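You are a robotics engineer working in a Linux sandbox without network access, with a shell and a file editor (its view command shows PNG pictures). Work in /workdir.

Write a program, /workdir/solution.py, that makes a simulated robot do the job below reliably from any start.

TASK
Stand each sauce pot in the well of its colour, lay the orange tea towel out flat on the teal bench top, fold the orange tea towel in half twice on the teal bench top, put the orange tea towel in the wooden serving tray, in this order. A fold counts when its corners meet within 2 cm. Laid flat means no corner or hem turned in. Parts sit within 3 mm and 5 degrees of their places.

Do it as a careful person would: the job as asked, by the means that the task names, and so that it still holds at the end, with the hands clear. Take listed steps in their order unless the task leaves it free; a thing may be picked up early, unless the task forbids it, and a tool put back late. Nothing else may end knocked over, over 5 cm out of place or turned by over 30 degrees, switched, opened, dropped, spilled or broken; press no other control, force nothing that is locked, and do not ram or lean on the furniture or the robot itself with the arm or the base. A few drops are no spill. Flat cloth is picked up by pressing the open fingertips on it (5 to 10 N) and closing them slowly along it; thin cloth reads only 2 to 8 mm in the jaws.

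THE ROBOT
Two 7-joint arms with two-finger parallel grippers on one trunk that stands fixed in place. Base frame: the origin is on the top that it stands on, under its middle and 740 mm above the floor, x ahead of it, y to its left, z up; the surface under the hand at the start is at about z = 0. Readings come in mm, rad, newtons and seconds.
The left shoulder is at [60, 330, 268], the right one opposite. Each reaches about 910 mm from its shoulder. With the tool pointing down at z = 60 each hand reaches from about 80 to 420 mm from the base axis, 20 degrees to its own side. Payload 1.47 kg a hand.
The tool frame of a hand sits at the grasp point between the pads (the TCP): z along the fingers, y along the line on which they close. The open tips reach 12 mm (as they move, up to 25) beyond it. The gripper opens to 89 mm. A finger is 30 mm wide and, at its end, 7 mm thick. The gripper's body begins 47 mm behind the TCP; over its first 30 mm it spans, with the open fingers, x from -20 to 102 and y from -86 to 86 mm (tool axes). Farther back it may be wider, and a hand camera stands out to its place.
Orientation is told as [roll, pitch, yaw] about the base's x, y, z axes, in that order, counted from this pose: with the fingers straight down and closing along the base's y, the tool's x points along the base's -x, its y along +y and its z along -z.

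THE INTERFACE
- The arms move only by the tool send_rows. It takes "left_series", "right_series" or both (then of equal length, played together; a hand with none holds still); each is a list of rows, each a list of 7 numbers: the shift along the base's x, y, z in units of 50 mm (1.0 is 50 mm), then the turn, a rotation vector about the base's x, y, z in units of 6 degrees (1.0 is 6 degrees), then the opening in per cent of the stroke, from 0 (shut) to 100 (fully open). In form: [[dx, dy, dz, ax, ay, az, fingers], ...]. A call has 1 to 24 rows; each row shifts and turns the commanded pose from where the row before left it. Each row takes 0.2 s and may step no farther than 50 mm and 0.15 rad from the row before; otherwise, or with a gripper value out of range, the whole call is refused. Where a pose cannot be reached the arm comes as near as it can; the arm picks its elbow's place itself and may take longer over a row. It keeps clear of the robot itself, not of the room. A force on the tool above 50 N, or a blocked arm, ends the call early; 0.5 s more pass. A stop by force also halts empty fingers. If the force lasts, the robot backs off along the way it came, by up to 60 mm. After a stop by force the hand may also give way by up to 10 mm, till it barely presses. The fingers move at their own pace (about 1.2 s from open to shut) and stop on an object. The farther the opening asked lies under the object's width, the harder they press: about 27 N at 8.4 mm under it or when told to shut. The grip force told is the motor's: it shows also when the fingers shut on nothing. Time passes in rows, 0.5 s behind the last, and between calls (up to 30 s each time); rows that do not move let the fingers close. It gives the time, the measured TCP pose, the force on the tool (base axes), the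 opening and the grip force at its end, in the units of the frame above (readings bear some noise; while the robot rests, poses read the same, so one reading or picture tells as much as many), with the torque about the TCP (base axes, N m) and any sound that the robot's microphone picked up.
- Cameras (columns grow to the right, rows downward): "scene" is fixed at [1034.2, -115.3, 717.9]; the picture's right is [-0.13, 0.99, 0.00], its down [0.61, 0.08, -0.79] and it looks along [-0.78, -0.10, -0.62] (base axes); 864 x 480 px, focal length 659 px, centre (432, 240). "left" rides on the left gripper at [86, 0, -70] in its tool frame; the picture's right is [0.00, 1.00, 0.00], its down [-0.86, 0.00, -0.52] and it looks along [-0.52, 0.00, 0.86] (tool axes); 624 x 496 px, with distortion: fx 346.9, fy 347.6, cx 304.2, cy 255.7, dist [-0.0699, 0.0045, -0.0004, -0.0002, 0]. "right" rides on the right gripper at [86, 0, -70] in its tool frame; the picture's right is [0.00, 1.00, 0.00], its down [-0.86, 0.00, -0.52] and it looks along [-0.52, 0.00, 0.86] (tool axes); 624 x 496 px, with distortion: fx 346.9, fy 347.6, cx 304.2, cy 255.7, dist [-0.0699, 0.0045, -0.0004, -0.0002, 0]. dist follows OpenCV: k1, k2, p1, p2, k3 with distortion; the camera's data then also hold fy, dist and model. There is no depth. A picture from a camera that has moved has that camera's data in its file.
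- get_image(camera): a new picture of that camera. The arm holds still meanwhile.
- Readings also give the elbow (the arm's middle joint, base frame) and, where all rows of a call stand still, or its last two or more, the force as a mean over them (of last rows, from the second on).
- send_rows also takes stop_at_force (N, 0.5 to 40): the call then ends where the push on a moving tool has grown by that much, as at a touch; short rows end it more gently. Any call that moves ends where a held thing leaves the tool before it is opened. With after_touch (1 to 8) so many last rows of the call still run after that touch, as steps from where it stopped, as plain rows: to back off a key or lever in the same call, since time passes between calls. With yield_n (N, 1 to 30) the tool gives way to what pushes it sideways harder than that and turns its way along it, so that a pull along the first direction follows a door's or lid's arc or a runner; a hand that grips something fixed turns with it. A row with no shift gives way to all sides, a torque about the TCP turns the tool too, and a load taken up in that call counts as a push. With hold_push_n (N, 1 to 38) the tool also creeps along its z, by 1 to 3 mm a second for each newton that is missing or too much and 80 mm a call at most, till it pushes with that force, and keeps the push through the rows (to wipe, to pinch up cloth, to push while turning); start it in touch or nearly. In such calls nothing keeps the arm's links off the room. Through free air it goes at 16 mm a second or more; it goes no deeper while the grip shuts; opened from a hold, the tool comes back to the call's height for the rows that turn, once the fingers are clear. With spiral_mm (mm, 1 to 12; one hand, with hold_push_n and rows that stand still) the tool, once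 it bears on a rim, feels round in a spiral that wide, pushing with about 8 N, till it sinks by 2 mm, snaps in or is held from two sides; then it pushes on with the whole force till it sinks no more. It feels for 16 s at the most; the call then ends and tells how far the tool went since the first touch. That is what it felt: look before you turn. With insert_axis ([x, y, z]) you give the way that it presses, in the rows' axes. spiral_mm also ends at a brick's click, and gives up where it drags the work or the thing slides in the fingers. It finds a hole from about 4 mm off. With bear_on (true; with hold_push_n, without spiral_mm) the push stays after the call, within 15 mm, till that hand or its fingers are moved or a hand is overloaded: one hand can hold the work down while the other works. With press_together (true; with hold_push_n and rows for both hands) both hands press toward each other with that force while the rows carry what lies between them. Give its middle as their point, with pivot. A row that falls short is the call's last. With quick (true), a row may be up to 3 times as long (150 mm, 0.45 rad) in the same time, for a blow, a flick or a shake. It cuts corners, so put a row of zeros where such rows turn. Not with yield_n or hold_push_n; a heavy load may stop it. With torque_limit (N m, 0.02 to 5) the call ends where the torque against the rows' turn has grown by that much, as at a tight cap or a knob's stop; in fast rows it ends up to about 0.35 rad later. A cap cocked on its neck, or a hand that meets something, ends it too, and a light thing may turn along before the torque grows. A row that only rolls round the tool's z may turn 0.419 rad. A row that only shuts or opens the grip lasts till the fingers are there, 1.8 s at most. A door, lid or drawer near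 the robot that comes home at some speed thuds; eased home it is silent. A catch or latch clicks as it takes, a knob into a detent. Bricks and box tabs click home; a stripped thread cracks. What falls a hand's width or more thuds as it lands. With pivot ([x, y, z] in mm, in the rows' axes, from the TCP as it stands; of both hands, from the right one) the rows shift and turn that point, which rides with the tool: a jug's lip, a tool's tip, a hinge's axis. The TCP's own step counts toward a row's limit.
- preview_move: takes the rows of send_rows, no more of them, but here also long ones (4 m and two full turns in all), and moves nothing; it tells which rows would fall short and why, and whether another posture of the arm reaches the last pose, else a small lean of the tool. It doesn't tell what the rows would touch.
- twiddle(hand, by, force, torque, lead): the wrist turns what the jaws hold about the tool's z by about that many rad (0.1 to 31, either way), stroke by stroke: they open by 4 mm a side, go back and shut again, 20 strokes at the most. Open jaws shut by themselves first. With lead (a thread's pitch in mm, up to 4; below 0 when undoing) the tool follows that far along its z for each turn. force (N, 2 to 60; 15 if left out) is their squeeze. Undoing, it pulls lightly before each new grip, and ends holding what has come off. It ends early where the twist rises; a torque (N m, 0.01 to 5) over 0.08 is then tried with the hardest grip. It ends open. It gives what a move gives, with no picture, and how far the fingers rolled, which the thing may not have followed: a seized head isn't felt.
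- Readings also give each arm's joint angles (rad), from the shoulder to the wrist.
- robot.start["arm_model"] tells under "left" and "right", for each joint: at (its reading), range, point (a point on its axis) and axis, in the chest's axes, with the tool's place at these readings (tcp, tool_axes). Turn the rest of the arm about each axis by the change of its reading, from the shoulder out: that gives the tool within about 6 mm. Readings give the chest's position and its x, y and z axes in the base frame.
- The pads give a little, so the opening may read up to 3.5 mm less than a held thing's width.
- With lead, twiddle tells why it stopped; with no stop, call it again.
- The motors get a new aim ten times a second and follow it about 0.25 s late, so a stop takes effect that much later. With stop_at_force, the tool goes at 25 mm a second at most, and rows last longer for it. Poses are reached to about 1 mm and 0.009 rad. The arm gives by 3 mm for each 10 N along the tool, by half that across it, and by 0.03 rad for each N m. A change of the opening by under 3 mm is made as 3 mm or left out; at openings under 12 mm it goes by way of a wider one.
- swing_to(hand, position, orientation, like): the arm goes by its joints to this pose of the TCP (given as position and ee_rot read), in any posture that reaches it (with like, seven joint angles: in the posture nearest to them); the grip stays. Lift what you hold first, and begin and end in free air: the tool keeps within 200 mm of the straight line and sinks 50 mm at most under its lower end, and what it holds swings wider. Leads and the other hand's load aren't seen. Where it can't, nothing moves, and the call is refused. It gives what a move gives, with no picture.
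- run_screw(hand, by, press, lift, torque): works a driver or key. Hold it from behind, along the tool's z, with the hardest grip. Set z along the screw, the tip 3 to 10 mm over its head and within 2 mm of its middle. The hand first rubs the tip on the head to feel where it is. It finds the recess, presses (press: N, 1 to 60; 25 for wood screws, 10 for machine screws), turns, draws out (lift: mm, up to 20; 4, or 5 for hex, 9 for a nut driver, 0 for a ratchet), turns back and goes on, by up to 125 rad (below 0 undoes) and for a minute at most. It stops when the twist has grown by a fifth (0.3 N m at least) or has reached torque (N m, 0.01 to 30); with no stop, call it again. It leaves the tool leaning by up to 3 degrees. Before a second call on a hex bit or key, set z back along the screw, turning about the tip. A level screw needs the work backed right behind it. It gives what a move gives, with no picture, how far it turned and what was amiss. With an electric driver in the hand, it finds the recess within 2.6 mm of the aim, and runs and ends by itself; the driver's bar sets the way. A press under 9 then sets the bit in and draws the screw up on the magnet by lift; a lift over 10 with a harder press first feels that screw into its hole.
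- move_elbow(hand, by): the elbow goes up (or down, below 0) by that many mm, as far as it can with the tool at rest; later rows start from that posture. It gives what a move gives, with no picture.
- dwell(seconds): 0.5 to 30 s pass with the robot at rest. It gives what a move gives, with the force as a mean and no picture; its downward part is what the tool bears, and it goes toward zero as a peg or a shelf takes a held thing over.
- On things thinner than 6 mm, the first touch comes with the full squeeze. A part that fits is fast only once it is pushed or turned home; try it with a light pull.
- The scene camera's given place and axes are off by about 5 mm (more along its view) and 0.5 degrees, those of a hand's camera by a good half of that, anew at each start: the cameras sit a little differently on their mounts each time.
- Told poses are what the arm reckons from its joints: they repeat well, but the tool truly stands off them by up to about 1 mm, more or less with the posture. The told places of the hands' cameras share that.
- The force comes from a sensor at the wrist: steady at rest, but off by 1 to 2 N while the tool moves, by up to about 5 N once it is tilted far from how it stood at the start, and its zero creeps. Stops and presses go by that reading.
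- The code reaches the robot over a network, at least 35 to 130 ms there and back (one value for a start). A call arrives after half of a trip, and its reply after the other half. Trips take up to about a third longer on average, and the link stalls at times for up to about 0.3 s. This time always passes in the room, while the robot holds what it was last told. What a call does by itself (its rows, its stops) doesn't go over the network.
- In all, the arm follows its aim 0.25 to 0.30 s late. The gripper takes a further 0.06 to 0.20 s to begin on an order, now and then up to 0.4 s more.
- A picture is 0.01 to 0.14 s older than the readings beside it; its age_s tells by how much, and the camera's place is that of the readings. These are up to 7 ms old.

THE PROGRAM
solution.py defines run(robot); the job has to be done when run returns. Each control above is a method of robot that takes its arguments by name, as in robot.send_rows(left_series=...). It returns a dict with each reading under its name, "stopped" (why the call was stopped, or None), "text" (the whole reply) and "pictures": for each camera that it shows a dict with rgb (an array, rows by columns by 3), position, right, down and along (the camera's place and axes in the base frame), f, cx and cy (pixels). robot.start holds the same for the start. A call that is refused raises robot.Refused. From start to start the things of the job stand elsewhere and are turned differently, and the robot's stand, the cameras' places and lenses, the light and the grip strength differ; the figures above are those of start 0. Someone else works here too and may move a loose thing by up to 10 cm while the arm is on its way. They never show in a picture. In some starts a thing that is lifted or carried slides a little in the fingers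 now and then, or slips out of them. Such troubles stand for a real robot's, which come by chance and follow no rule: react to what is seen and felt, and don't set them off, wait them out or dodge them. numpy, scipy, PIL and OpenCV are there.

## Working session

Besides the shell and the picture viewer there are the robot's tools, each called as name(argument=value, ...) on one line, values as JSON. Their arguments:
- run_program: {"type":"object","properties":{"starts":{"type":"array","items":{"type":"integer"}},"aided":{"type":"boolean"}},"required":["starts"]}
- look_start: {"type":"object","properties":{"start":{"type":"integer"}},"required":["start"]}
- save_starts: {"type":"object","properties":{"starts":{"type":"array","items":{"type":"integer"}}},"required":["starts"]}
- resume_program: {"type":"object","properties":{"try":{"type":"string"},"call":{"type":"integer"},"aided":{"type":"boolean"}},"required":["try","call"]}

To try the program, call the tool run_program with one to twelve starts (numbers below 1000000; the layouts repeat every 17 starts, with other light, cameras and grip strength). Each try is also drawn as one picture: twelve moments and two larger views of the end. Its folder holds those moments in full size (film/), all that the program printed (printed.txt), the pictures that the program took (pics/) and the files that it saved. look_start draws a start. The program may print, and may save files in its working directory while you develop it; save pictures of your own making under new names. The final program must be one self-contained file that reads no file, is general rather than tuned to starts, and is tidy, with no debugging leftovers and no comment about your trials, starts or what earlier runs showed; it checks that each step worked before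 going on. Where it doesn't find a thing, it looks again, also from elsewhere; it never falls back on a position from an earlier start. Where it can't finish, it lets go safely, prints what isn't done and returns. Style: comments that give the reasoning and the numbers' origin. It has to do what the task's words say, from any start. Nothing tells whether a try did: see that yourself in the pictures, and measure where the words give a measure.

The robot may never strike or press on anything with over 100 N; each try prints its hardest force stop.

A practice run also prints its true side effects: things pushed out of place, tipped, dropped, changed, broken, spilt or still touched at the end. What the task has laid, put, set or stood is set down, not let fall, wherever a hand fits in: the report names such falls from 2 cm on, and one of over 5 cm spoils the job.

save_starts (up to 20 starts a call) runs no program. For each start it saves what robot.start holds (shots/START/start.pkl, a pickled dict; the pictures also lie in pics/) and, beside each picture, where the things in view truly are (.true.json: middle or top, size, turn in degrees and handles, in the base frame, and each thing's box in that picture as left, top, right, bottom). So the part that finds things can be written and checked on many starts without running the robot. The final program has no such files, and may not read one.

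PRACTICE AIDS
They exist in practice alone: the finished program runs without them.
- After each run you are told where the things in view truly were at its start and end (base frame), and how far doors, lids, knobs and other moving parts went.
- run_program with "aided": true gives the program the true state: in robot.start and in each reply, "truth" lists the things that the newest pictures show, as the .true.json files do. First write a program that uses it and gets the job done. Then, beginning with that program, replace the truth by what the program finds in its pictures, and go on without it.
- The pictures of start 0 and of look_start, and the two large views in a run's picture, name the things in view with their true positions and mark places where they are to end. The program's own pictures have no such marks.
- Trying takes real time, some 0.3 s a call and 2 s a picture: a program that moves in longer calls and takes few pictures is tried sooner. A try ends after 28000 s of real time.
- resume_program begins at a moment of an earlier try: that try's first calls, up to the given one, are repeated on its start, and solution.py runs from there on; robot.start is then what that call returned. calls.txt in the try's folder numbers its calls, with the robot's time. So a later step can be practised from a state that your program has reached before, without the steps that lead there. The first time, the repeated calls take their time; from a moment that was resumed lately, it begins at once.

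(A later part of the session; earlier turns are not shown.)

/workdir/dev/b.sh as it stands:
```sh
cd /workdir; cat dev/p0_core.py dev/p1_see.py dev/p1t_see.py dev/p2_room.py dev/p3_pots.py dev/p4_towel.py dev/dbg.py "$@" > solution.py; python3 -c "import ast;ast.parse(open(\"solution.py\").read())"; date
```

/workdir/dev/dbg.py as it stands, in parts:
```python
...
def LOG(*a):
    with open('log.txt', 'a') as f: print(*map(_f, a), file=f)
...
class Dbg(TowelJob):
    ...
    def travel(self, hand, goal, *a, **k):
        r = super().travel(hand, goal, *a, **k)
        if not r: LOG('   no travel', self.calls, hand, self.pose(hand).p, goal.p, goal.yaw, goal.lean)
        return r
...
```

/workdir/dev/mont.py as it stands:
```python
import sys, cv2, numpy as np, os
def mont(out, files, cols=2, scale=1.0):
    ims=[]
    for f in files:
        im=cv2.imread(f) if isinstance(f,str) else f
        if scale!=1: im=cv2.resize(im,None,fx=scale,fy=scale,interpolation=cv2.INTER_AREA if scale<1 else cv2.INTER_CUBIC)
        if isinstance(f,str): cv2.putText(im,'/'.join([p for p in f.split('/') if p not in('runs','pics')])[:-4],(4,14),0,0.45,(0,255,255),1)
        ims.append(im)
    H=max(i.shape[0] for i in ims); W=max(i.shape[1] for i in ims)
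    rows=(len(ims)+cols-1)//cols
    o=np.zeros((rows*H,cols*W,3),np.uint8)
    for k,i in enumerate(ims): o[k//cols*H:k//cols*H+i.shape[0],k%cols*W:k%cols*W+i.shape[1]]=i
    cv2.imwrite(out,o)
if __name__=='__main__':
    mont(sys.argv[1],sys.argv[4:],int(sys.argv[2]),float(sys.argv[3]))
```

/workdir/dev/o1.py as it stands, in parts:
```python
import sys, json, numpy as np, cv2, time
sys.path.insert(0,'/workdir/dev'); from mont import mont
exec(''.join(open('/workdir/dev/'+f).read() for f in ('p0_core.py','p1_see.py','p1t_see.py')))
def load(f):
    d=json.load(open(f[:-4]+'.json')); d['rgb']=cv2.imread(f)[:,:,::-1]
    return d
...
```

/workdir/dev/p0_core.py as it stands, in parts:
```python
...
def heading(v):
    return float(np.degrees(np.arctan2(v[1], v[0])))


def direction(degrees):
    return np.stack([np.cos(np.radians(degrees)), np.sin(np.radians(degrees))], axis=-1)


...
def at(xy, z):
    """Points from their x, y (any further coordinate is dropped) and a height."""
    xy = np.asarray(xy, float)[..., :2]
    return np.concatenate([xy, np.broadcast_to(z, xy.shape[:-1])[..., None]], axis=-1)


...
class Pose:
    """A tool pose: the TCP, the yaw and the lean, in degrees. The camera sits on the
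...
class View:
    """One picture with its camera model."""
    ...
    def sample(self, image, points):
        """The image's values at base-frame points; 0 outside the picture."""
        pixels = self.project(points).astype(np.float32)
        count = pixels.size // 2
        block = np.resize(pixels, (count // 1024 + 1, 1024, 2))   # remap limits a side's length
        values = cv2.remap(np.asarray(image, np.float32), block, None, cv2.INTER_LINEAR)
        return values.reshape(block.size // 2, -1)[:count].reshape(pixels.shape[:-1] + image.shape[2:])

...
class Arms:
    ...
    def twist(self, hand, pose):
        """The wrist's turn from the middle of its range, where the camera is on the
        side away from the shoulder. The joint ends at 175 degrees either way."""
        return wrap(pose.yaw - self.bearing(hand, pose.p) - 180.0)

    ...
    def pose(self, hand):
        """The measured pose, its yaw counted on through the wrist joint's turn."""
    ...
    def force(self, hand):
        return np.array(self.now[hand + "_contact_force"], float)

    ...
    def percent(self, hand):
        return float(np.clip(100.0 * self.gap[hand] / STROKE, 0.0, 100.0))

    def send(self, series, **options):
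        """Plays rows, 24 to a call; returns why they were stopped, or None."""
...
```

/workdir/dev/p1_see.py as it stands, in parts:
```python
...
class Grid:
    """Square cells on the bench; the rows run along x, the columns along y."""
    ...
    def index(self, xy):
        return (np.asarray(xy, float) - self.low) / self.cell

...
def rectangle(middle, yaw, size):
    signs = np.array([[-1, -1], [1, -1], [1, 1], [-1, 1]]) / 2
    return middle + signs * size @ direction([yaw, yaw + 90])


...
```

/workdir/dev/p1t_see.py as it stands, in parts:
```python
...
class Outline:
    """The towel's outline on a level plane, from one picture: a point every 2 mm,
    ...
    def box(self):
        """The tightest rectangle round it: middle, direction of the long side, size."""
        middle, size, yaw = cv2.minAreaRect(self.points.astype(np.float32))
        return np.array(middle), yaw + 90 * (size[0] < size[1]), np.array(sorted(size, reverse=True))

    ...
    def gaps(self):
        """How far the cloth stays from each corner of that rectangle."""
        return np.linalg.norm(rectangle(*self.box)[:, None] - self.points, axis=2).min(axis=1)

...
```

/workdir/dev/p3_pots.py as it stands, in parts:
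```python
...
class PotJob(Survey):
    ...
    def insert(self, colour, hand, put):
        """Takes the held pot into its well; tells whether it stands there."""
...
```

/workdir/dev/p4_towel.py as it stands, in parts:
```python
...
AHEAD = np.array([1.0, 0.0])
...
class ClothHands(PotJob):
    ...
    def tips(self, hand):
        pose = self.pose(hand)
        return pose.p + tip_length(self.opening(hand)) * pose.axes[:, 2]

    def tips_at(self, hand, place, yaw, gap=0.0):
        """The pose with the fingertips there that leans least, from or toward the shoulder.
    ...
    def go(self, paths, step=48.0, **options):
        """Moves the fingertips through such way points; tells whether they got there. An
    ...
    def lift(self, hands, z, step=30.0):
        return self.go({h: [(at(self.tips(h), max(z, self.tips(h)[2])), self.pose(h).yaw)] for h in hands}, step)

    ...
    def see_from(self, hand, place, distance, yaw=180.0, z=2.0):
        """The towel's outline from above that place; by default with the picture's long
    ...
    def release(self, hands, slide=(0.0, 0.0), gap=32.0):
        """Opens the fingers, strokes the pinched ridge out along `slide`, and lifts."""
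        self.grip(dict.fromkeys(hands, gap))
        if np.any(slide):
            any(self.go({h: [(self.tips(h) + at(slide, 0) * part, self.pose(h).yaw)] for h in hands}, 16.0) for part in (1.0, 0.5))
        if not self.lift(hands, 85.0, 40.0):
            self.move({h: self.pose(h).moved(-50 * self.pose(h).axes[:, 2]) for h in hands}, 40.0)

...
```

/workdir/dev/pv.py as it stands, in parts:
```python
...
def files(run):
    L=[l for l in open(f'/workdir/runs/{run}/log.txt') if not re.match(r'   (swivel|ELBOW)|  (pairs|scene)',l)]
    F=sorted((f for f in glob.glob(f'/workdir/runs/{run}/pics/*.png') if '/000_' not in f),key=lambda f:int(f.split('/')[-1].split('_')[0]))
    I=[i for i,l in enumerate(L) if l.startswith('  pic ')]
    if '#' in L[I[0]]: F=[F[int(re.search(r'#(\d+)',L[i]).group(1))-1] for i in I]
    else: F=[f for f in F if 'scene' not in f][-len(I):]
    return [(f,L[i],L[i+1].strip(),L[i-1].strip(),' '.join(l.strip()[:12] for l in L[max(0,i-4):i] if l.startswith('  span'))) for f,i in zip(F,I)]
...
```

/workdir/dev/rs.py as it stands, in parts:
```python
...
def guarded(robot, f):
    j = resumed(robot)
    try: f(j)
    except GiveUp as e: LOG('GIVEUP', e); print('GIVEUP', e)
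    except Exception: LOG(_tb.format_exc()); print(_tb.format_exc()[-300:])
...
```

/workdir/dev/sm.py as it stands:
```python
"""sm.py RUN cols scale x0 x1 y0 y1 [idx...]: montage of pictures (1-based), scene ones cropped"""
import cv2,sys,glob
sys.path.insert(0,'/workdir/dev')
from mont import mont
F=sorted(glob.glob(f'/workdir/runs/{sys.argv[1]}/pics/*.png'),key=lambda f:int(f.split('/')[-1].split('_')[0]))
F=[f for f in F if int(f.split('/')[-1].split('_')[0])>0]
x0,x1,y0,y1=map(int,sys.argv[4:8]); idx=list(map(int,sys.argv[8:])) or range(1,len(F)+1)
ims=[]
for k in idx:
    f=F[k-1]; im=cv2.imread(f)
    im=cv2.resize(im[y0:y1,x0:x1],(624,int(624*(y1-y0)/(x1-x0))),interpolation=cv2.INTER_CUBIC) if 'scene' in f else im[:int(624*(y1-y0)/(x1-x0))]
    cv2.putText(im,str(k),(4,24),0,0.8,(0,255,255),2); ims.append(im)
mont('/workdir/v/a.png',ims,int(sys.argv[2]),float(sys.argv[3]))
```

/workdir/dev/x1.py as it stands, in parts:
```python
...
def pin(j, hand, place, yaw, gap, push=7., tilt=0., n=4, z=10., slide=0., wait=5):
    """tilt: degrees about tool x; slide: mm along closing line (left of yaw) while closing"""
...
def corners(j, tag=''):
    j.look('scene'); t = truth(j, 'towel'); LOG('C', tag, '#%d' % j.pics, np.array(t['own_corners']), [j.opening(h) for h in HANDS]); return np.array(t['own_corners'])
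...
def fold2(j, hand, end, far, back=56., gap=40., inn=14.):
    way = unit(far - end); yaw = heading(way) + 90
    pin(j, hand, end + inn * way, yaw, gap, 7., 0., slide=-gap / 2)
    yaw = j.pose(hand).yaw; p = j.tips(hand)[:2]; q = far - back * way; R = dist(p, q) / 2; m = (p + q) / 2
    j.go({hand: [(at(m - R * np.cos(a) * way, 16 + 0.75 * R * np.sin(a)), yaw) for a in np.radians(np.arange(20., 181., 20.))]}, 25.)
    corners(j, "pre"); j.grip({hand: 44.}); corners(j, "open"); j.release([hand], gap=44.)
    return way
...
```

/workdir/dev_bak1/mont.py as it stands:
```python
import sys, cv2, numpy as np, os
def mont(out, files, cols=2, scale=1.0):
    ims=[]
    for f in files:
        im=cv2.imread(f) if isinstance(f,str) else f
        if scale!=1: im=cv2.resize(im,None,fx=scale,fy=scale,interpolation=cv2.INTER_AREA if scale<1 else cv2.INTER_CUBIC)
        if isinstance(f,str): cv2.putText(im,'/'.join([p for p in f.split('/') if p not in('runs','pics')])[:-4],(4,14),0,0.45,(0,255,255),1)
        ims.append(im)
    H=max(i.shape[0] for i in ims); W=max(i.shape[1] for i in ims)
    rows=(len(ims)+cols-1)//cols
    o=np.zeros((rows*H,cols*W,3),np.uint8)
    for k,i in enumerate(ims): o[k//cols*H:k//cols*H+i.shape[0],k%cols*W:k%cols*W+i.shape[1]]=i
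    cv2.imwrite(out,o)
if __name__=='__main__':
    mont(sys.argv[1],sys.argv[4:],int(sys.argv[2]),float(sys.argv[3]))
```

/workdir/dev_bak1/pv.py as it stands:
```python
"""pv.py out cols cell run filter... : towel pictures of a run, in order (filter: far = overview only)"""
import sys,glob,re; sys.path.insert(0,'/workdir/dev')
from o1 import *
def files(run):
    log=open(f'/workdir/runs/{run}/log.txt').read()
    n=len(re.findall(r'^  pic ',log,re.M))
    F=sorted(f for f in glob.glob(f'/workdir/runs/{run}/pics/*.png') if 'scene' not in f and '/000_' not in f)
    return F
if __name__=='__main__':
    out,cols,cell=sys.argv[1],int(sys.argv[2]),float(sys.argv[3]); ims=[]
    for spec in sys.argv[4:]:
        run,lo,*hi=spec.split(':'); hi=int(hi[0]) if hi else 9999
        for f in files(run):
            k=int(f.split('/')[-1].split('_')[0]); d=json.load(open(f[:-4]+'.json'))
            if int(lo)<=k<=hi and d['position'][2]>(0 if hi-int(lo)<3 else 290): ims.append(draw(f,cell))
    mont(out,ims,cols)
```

View /workdir/v/a.png

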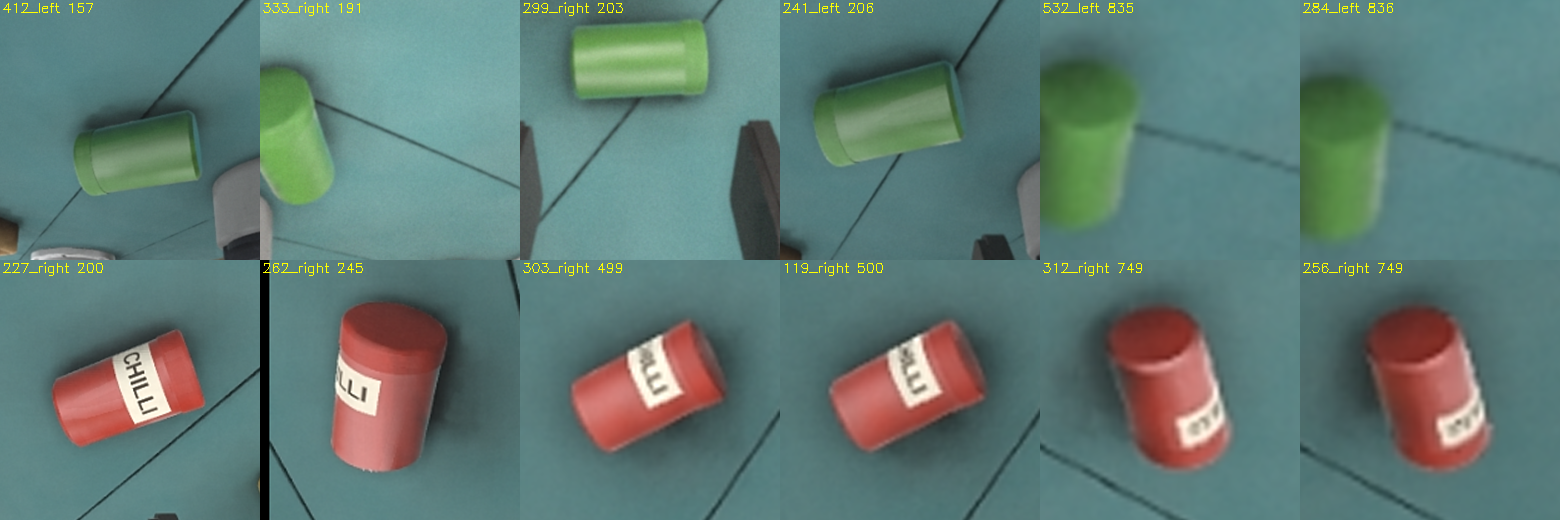

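```bash
cd /workdir; cat > dev/sg.py <<'E'
import sys,glob,re; sys.path.insert(0,'/workdir/dev')
from o1 import *
from pv import files
rows=[]
L=[]
for run in ('017_start17','017_start23','017_start24','017_start25'):
    for f,l,*_ in files(run):
        m=re.search(r'(\[\[.*?\]\]) ([0-9.]+)\}',l)
        if m and float(m.group(2))>=.97 and ' right ' in l and float(re.search(r' \(([0-9.]+) ',l).group(1))>.9: L.append((f,np.array(json.loads(m.group(1)),float)))
print(len(L))
for f,C in L[:5]:
    v=View(load(f)); o=Outline(v,rectangle(np.array([200.,-100]),0,np.array([700,1400])),None)
    print(f[-28:],o.box[2].round(),o.gaps.round(),C[:,2],np.linalg.norm((C-np.roll(C,1,0))[:,:2],axis=1).round())
    for c in rectangle(*o.box):
        g=Grid(c-45,c+45,.5); im=(v.sample(v.colour,at(g.xy,2)).clip(0,1)*255).astype(np.uint8)[:,:,::-1].copy()
        for p in o.points: cv2.circle(im,tuple(int(x) for x in g.index(p)[::-1]),0,(0,255,0))
        for p in C: cv2.circle(im,tuple(int(x) for x in g.index(p[:2])[::-1]),3,(0,0,255))
        rows.append(im)
mont('/workdir/v/a.png',rows,8)
E
python3 dev/sg.py
```

```text
5
7_start17/pics/475_right.png [399. 279.] [8. 7. 6. 7.] [ 1. 12.  1.  6.] [273. 388. 270. 386.]
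7_start23/pics/296_right.png [399. 274.] [10.  6. 12. 10.] [1. 1. 1. 1.] [255. 395. 242. 389.]
7_start24/pics/325_right.png [402. 277.] [ 6. 17.  2. 20.] [3. 1. 7. 1.] [242. 380. 256. 390.]
7_start25/pics/458_right.png [404. 279.] [27. 15. 22.  4.] [13.  3.  1.  1.] [252. 371. 239. 372.]
7_start25/pics/490_right.png [401. 281.] [28. 13. 28.  4.] [ 6. 10.  1.  1.] [243. 361. 236. 372.]
```

View /workdir/v/a.png

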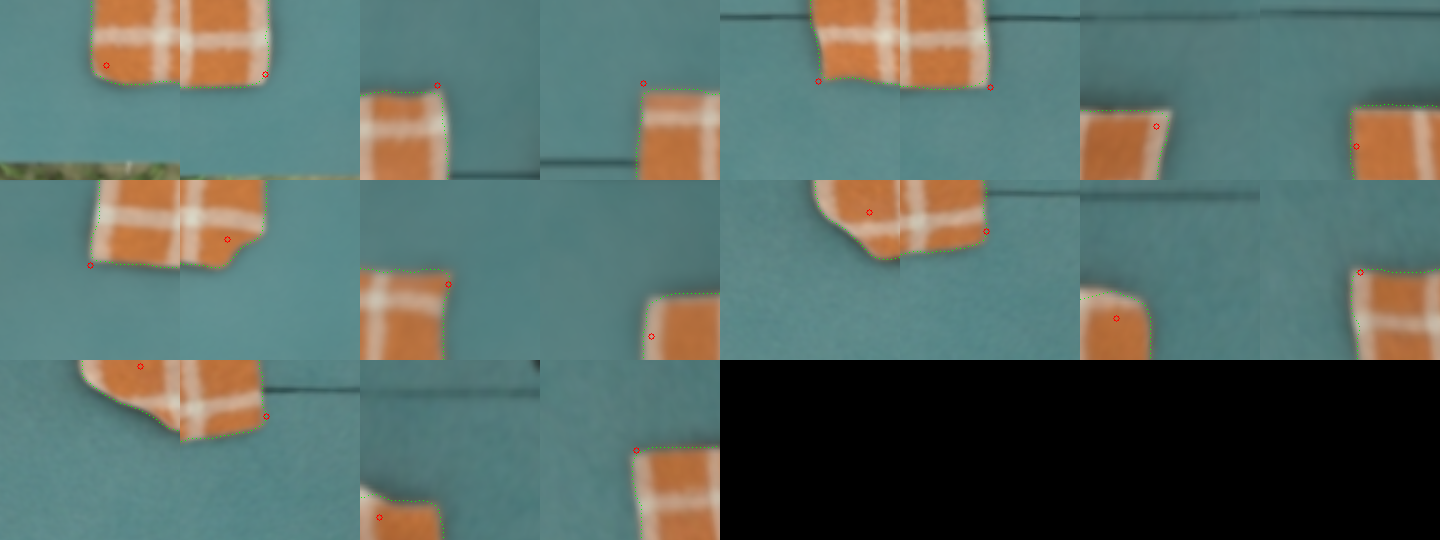

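```bash
cd /workdir; cat >> dev/xl.py <<'E'
def carry(j, out, hang, tilt=4., gap=50., shift=0., hand='right', inn=18.):
    seen = j.see_from('right', j.last_seen, 260., z=8.)
    mid, yaw, size = seen.box
    ax = max(direction([yaw, yaw + 90, yaw + 180, yaw + 270]), key=lambda d: d @ out)
    edge = mid + ax * ((seen.points - mid) @ ax).max()
    s = 1 if abs(j.twist(hand, Pose(at(mid, 0), heading(ax) + 90))) < 110 else -1
    # outward is to the right of the yaw when s = 1
    pin(j, hand, edge - inn * ax, heading(ax) + s * 90, gap, 7., s * tilt, slide=s * gap / 2, z=12.)
    yaw = j.pose(hand).yaw; p = j.tips(hand)[:2]; q = p + shift * ax
    j.go({hand: [(at(p - 30 * ax, 80), yaw), (at(p - .8 * hang * ax, hang + 50), yaw)]}, 25.); corners(j, 'hang')
    j.go({hand: [(at(q - (hang + 25) * ax, hang + 22), yaw), (at(q, 16), yaw)]}, 16.)
    j.release([hand], gap=50.)
    j.last_seen = mid + shift * ax
E
cat dev/xl.py - > dev/x1.py <<'E'
def exp(j):
    way = fold2(j, 'right', np.array([374., -602.]), np.array([372., -208.]), back=54.)
    j.last_seen = np.array([375., -305.])
    for k in range(3): carry(j, -AHEAD, 100.)
    for k in range(3): carry(j, way, 160., shift=-15.)
    seen = j.see_from('right', j.last_seen, 260., z=8.)
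def run(robot): guarded(robot, exp)
E
python3 dev/rs.py dev/x1.py 017_start17:704
```

```text
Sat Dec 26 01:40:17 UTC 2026
017_start17 ['450', '704.2', 's', 'preview_move']
```

resume_program(try="017_start17", call=450, aided=true)

```text
start 17: the program ran to its end; ended at 843 s after 85 calls; force stops 0; side effects: none; picture: runs/029_start17/film.png
truly, at the start (base frame, mm): wooden serving tray middle [315.0, 2.0, 16.0], turned 147.0 degrees; chilli sauce pot middle [140.0, -229.0, 30.0], turned 8.0 degrees; garlic sauce pot middle [127.0, -590.0, 30.0], turned -80.0 degrees; mint sauce pot middle [235.0, -384.0, 30.0], turned 55.0 degrees; mango sauce pot middle [4.0, -208.0, 30.0], turned 60.0 degrees; orange tea towel middle [434.0, -449.0, 29.0], its own corners [[491.0, -539.0, 7.0], [401.0, -488.0, 1.0], [467.0, -402.0, 1.0], [462.0, -511.0, 45.0]], 15% lying open; teal bench top top [200.0, -100.0, 0.0], turned 90.0 degrees; serving tray top [332.0, 28.0, 6.0], turned 147.0 degrees
truly, at the end (base frame, mm): wooden serving tray middle [315.0, 2.0, 16.0], turned 147.0 degrees; chilli sauce pot middle [307.0, -141.0, 36.0], turned -74.0 degrees; garlic sauce pot middle [266.0, -114.0, 36.0], turned -10.0 degrees; mint sauce pot middle [226.0, -89.0, 36.0], turned 127.0 degrees; mango sauce pot middle [185.0, -61.0, 36.0], turned -47.0 degrees; orange tea towel middle [376.0, -441.0, 13.0], its own corners [[505.0, -386.0, 1.0], [395.0, -483.0, 19.0], [426.0, -494.0, 1.0], [380.0, -365.0, 1.0]], 30% lying open; teal bench top top [200.0, -100.0, 0.0], turned 90.0 degrees; serving tray top [332.0, 28.0, 6.0], turned 147.0 degrees
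```

```bash
cd /workdir; cut -c1-200 runs/029_start17/log.txt; python3 dev/sm.py 029_start17 5 0.5 190 520 150 400 3 4 5 7 9 10 11 13 14 15
```

```text
area 1 [392,-407] 52 43
pin right [374,-588] 180 40 7 0 -20 -> [375,-570,2] 6.6 714
C pre #1 [[440,-212,5],[438,-279,30],[435,-280,8],[438,-212,1]] (39.8 6.6)
C open #2 [[441,-212,5],[441,-229,31],[438,-251,37],[438,-211,1]] (39.8 43.7)
  pic #3 right t 726 (0.252 ([378,-308] 91.1 [198,141]) [5.1,6.4,3.8,4.9] 1) {22 [[441,-211,4],[445,-213,4],[440,-217,20],[438,-211,1]] 0.26}
pin right [325,-309] -88.9 50 7 4 25 -> [353,-308,3] 10.5 734
C hang #4 [[414,-262,11],[415,-214,57],[435,-205,69],[391,-287,4]] (39.8 3.5)
  pic #5 right t 746 (0.223 ([388,-305] 92.2 [187,143]) [10.4,4.8,12.6,13.4] 1) {34 [[425,-239,1],[453,-209,1],[448,-208,4],[396,-280,1]] 0.23}
pin right [335,-307] -87.8 50 7 4 25 -> [363,-307,4] 4.3 754
C hang #6 [[408,-249,26],[469,-203,66],[509,-220,81],[390,-280,24]] (39.8 3.9)
  pic #7 right t 766 (0.233 ([404,-301] 90.6 [184,149]) [10.7,17.1,10.1,11.3] 1) {34 [[449,-238,1],[457,-207,1],[460,-207,3],[417,-269,1]] 0.24}
pin right [347,-302] -89.4 50 7 4 25 -> [374,-301,3] 6.2 774
C hang #8 [[453,-262,6],[419,-247,34],[440,-226,48],[423,-290,5]] (39.8 6.2)
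  pic #9 right t 786 (0.235 ([422,-300] 82.3 [183,153]) [9.8,23.1,13.1,9.1] 1) {35 [[478,-248,1],[470,-238,1],[487,-216,1],[441,-287,1]] 0.23}
pin right [432,-227] 172 50 7 4 25 -> [430,-254,2] 3.5 793
C hang #10 [[473,-255,1],[428,-373,209],[457,-396,233],[439,-295,1]] (39.8 3.1)
  pic #11 right t 805 (0.257 ([408,-342] 75.7 [187,163]) [14.0,21.8,17.4,14.1] 0.981) {28 [[469,-262,1],[458,-289,7],[475,-265,11],[439,-306,1]] 0.25}
pin right [427,-269] 166 50 7 4 25 -> [421,-294,5] 5.1 812
C hang #12 [[477,-281,1],[435,-431,40],[434,-420,223],[437,-324,1]] (39.8 2)
  pic #13 right t 824 (0.235 ([400,-358] 70 [206,167]) [14.4,19.4,65.7,12.5] 0.985) {39 [[480,-276,1],[412,-409,13],[463,-312,38],[438,-322,1]] 0.23}
pin right [429,-279] 160 50 7 4 25 -> [423,-302,5] 2 830
C hang #14 [[446,-471,131],[395,-484,20],[426,-494,1],[344,-363,106]] (39.8 2)
  pic #15 right t 842 (0.305 ([370,-435] 58.6 [272,174]) [49.5,23.2,53.4,59.0] 0.944) {37 [[505,-386,1],[395,-483,19],[426,-494,1],[380,-365,1]] 0.3}
```

View /workdir/v/a.png

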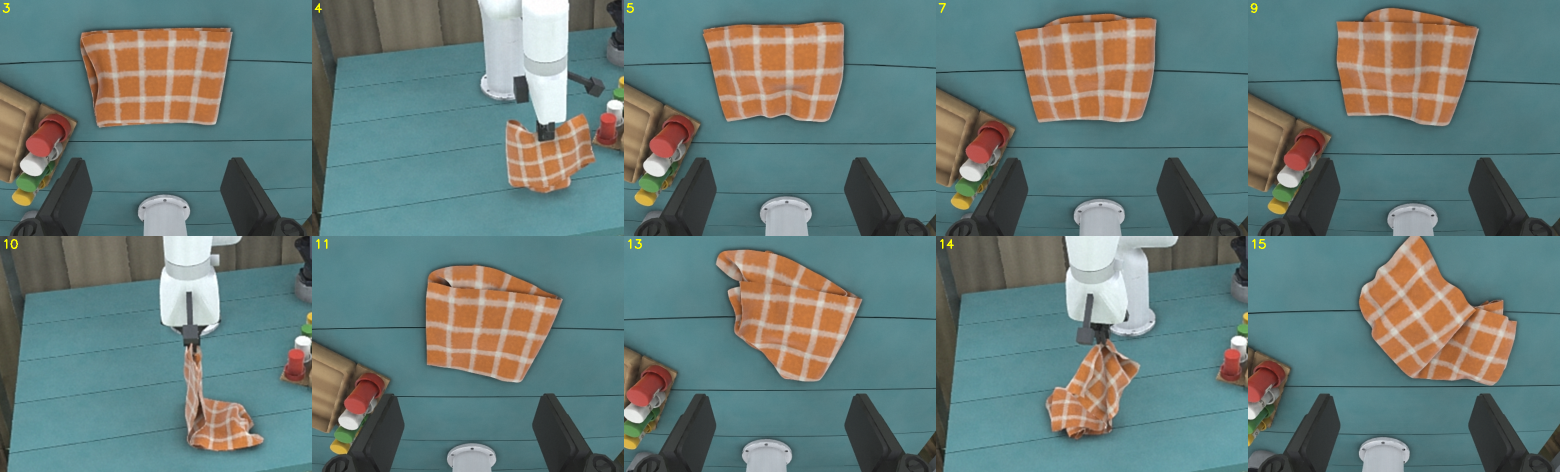

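```bash
cd /workdir; cat dev/xl.py - > dev/x1.py <<'E'
def exp(j):
    way = fold2(j, 'right', np.array([374., -602.]), np.array([372., -208.]), back=54.)
    j.last_seen = np.array([375., -305.]); hand = 'right'
    seen = j.see_from('right', j.last_seen, 260., z=8.)
    # stack height under load: feel with the shut tips
    for p in (np.array([375., -300.]), np.array([375., -450.])):
        j.gap[hand] = 8.; j.travel(hand, j.tips_at(hand, at(p, 50), 180., 8.)); j.go({hand: [(at(p, 8), 180.)]}, 20.)
        for f in (3., 7., 14., 22.):
            j.send({hand: [[0.] * 6 + [j.percent(hand)]] * 6}, hold_push_n=f); LOG('feel', p, f, j.tips(hand), j.force(hand))
        j.lift([hand], 60.)
    for tilt, push, gap in ((1.5, 14., 56.), (0., 20., 56.), (1.5, 7., 56.), (0., 7., 56.), (1.5, 14., 70.), (1.5, 14., 44.)):
        seen = j.see_from('right', j.last_seen, 260., z=8.)
        mid, yaw, size = seen.box
        ax = max(direction([yaw, yaw + 90, yaw + 180, yaw + 270]), key=lambda d: d @ way)
        edge = mid + ax * ((seen.points - mid) @ ax).max()
        pin(j, hand, edge - (gap / 2 - 7) * ax, heading(ax) + 90, gap, push, tilt, slide=gap / 2, z=10.)
        yaw = j.pose(hand).yaw; p = j.tips(hand)[:2]
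        j.go({hand: [(at(p - 50 * ax, 100), yaw)]}, 25.); corners(j, 'peel')
        j.go({hand: [(at(p - 3 * ax, 16), yaw)]}, 16.)
        j.release([hand], gap=56.)
    seen = j.see_from('right', j.last_seen, 260., z=8.)
def run(robot): guarded(robot, exp)
E
python3 dev/rs.py dev/x1.py 017_start17:704
```

```text
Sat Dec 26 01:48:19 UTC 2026
017_start17 ['450', '704.2', 's', 'preview_move']
```

resume_program(try="017_start17", call=450, aided=true)

```text
start 17: the program ran to its end; ended at 833 s after 104 calls; force stops 2, the hardest at 50 N; side effects: none; picture: runs/030_start17/film.png
truly, at the start (base frame, mm): wooden serving tray middle [315.0, 2.0, 16.0], turned 147.0 degrees; chilli sauce pot middle [140.0, -229.0, 30.0], turned 8.0 degrees; garlic sauce pot middle [127.0, -590.0, 30.0], turned -80.0 degrees; mint sauce pot middle [235.0, -384.0, 30.0], turned 55.0 degrees; mango sauce pot middle [4.0, -208.0, 30.0], turned 60.0 degrees; orange tea towel middle [434.0, -449.0, 29.0], its own corners [[491.0, -539.0, 7.0], [401.0, -488.0, 1.0], [467.0, -402.0, 1.0], [462.0, -511.0, 45.0]], 15% lying open; teal bench top top [200.0, -100.0, 0.0], turned 90.0 degrees; serving tray top [332.0, 28.0, 6.0], turned 147.0 degrees
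truly, at the end (base frame, mm): wooden serving tray middle [315.0, 2.0, 16.0], turned 147.0 degrees; chilli sauce pot middle [307.0, -141.0, 36.0], turned -74.0 degrees; garlic sauce pot middle [266.0, -114.0, 36.0], turned -10.0 degrees; mint sauce pot middle [226.0, -89.0, 36.0], turned 127.0 degrees; mango sauce pot middle [185.0, -61.0, 36.0], turned -47.0 degrees; orange tea towel middle [399.0, -306.0, 4.0], its own corners [[453.0, -209.0, 3.0], [465.0, -213.0, 1.0], [466.0, -216.0, 9.0], [457.0, -210.0, 1.0]], 27% lying open; teal bench top top [200.0, -100.0, 0.0], turned 90.0 degrees; serving tray top [332.0, 28.0, 6.0], turned 147.0 degrees
```

```bash
cd /workdir; tail -n +5 runs/030_start17/log.txt | sed 's/ t [0-9]* (.*) {/ {/' | cut -c1-160
```

```text
  pic #3 right {23 [[444,-215,4],[445,-215,5],[440,-220,20],[441,-214,1]] 0.26}
feel [375,-300] 3 [376,-300,4] [-0.1,-0.9,3.9]
feel [375,-300] 7 [376,-300,4] [-1.1,-1.2,7.3]
feel [375,-300] 14 [377,-300,3] [-3.9,-0.8,16.5]
feel [375,-300] 22 [378,-300,3] [-4.2,0.0,18.2]
   OFF 21 right [375,-300,77] [378,-300,85] 180 [0.0,0.0]
feel [375,-450] 3 [375,-450,0] [0.8,0.1,1.8]
feel [375,-450] 7 [375,-450,0] [-1.9,1.1,8.6]
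feel [375,-450] 14 [375,-450,0] [-4.1,1.7,14.1]
feel [375,-450] 22 [376,-450,0] [-5.0,2.3,21.5]
   OFF 29 right [374,-450,76] [376,-450,85] 180 [0.0,0.0]
  pic #4 right {23 [[445,-215,3],[446,-215,5],[442,-220,21],[442,-214,1]] 0.27}
pin right [380,-233] 180 56 14 1.5 28 -> [384,-258,3] 8.2 754
   OFF 37 right [380,-311,117] [384,-308,124] 180 [0.0,0.0]
C peel #5 [[438,-289,98],[445,-302,113],[441,-337,113],[433,-284,99]] (39.8 7.4)
  pic #6 right {29 [[443,-226,2],[445,-228,3],[446,-231,17],[441,-225,1]] 0.26}
   STOP 48 stopped in row 8 (right hand): the force on the tool passed its limit at 50 N (the readings are from after the
pin right [380,-246] 181 56 20 0 28 -> [385,-250,4] 14.8 767
C peel #7 [[445,-286,99],[451,-294,117],[447,-316,126],[441,-282,97]] (39.8 7)
  pic #8 right {20 [[447,-215,3],[446,-215,5],[448,-217,17],[447,-215,1]] 0.27}
pin right [382,-234] 181 56 7 1.5 28 -> [386,-261,4] 12.5 781
C peel #9 [[444,-296,105],[448,-299,125],[445,-334,132],[442,-293,102]] (39.8 7)
  pic #10 right {30 [[445,-218,2],[446,-219,5],[451,-220,20],[447,-219,1]] 0.25}
pin right [385,-234] 181 56 7 0 28 -> [388,-261,5] 12.1 796
   OFF 73 right [386,-313,117] [389,-311,124] 180 [0.0,0.0]
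C peel #11 [[442,-293,103],[444,-297,125],[444,-331,134],[441,-291,100]] (39.8 6.6)
  pic #12 right {30 [[445,-218,3],[446,-218,5],[452,-221,21],[446,-218,1]] 0.26}
   STOP 84 stopped in row 9 (right hand): the force on the tool passed its limit at 50 N (the readings are from after the
pin right [386,-243] 181 70 14 1.5 35 -> [391,-257,2] 41 809
C peel #13 [[445,-276,105],[453,-281,118],[459,-316,133],[441,-272,98]] (39.8 4.7)
  pic #14 right {30 [[450,-212,2],[453,-215,3],[459,-217,18],[450,-213,1]] 0.26}
pin right [390,-226] 181 44 14 1.5 22 -> [396,-246,3] 6.2 824
   OFF 97 right [392,-299,117] [397,-296,124] 181 [0.0,0.0]
C peel #15 [[446,-282,120],[459,-291,117],[459,-313,122],[430,-266,87]] (39.8 4.3)
  pic #16 right {16 [[453,-209,3],[465,-213,1],[466,-216,9],[457,-210,1]] 0.27}
```

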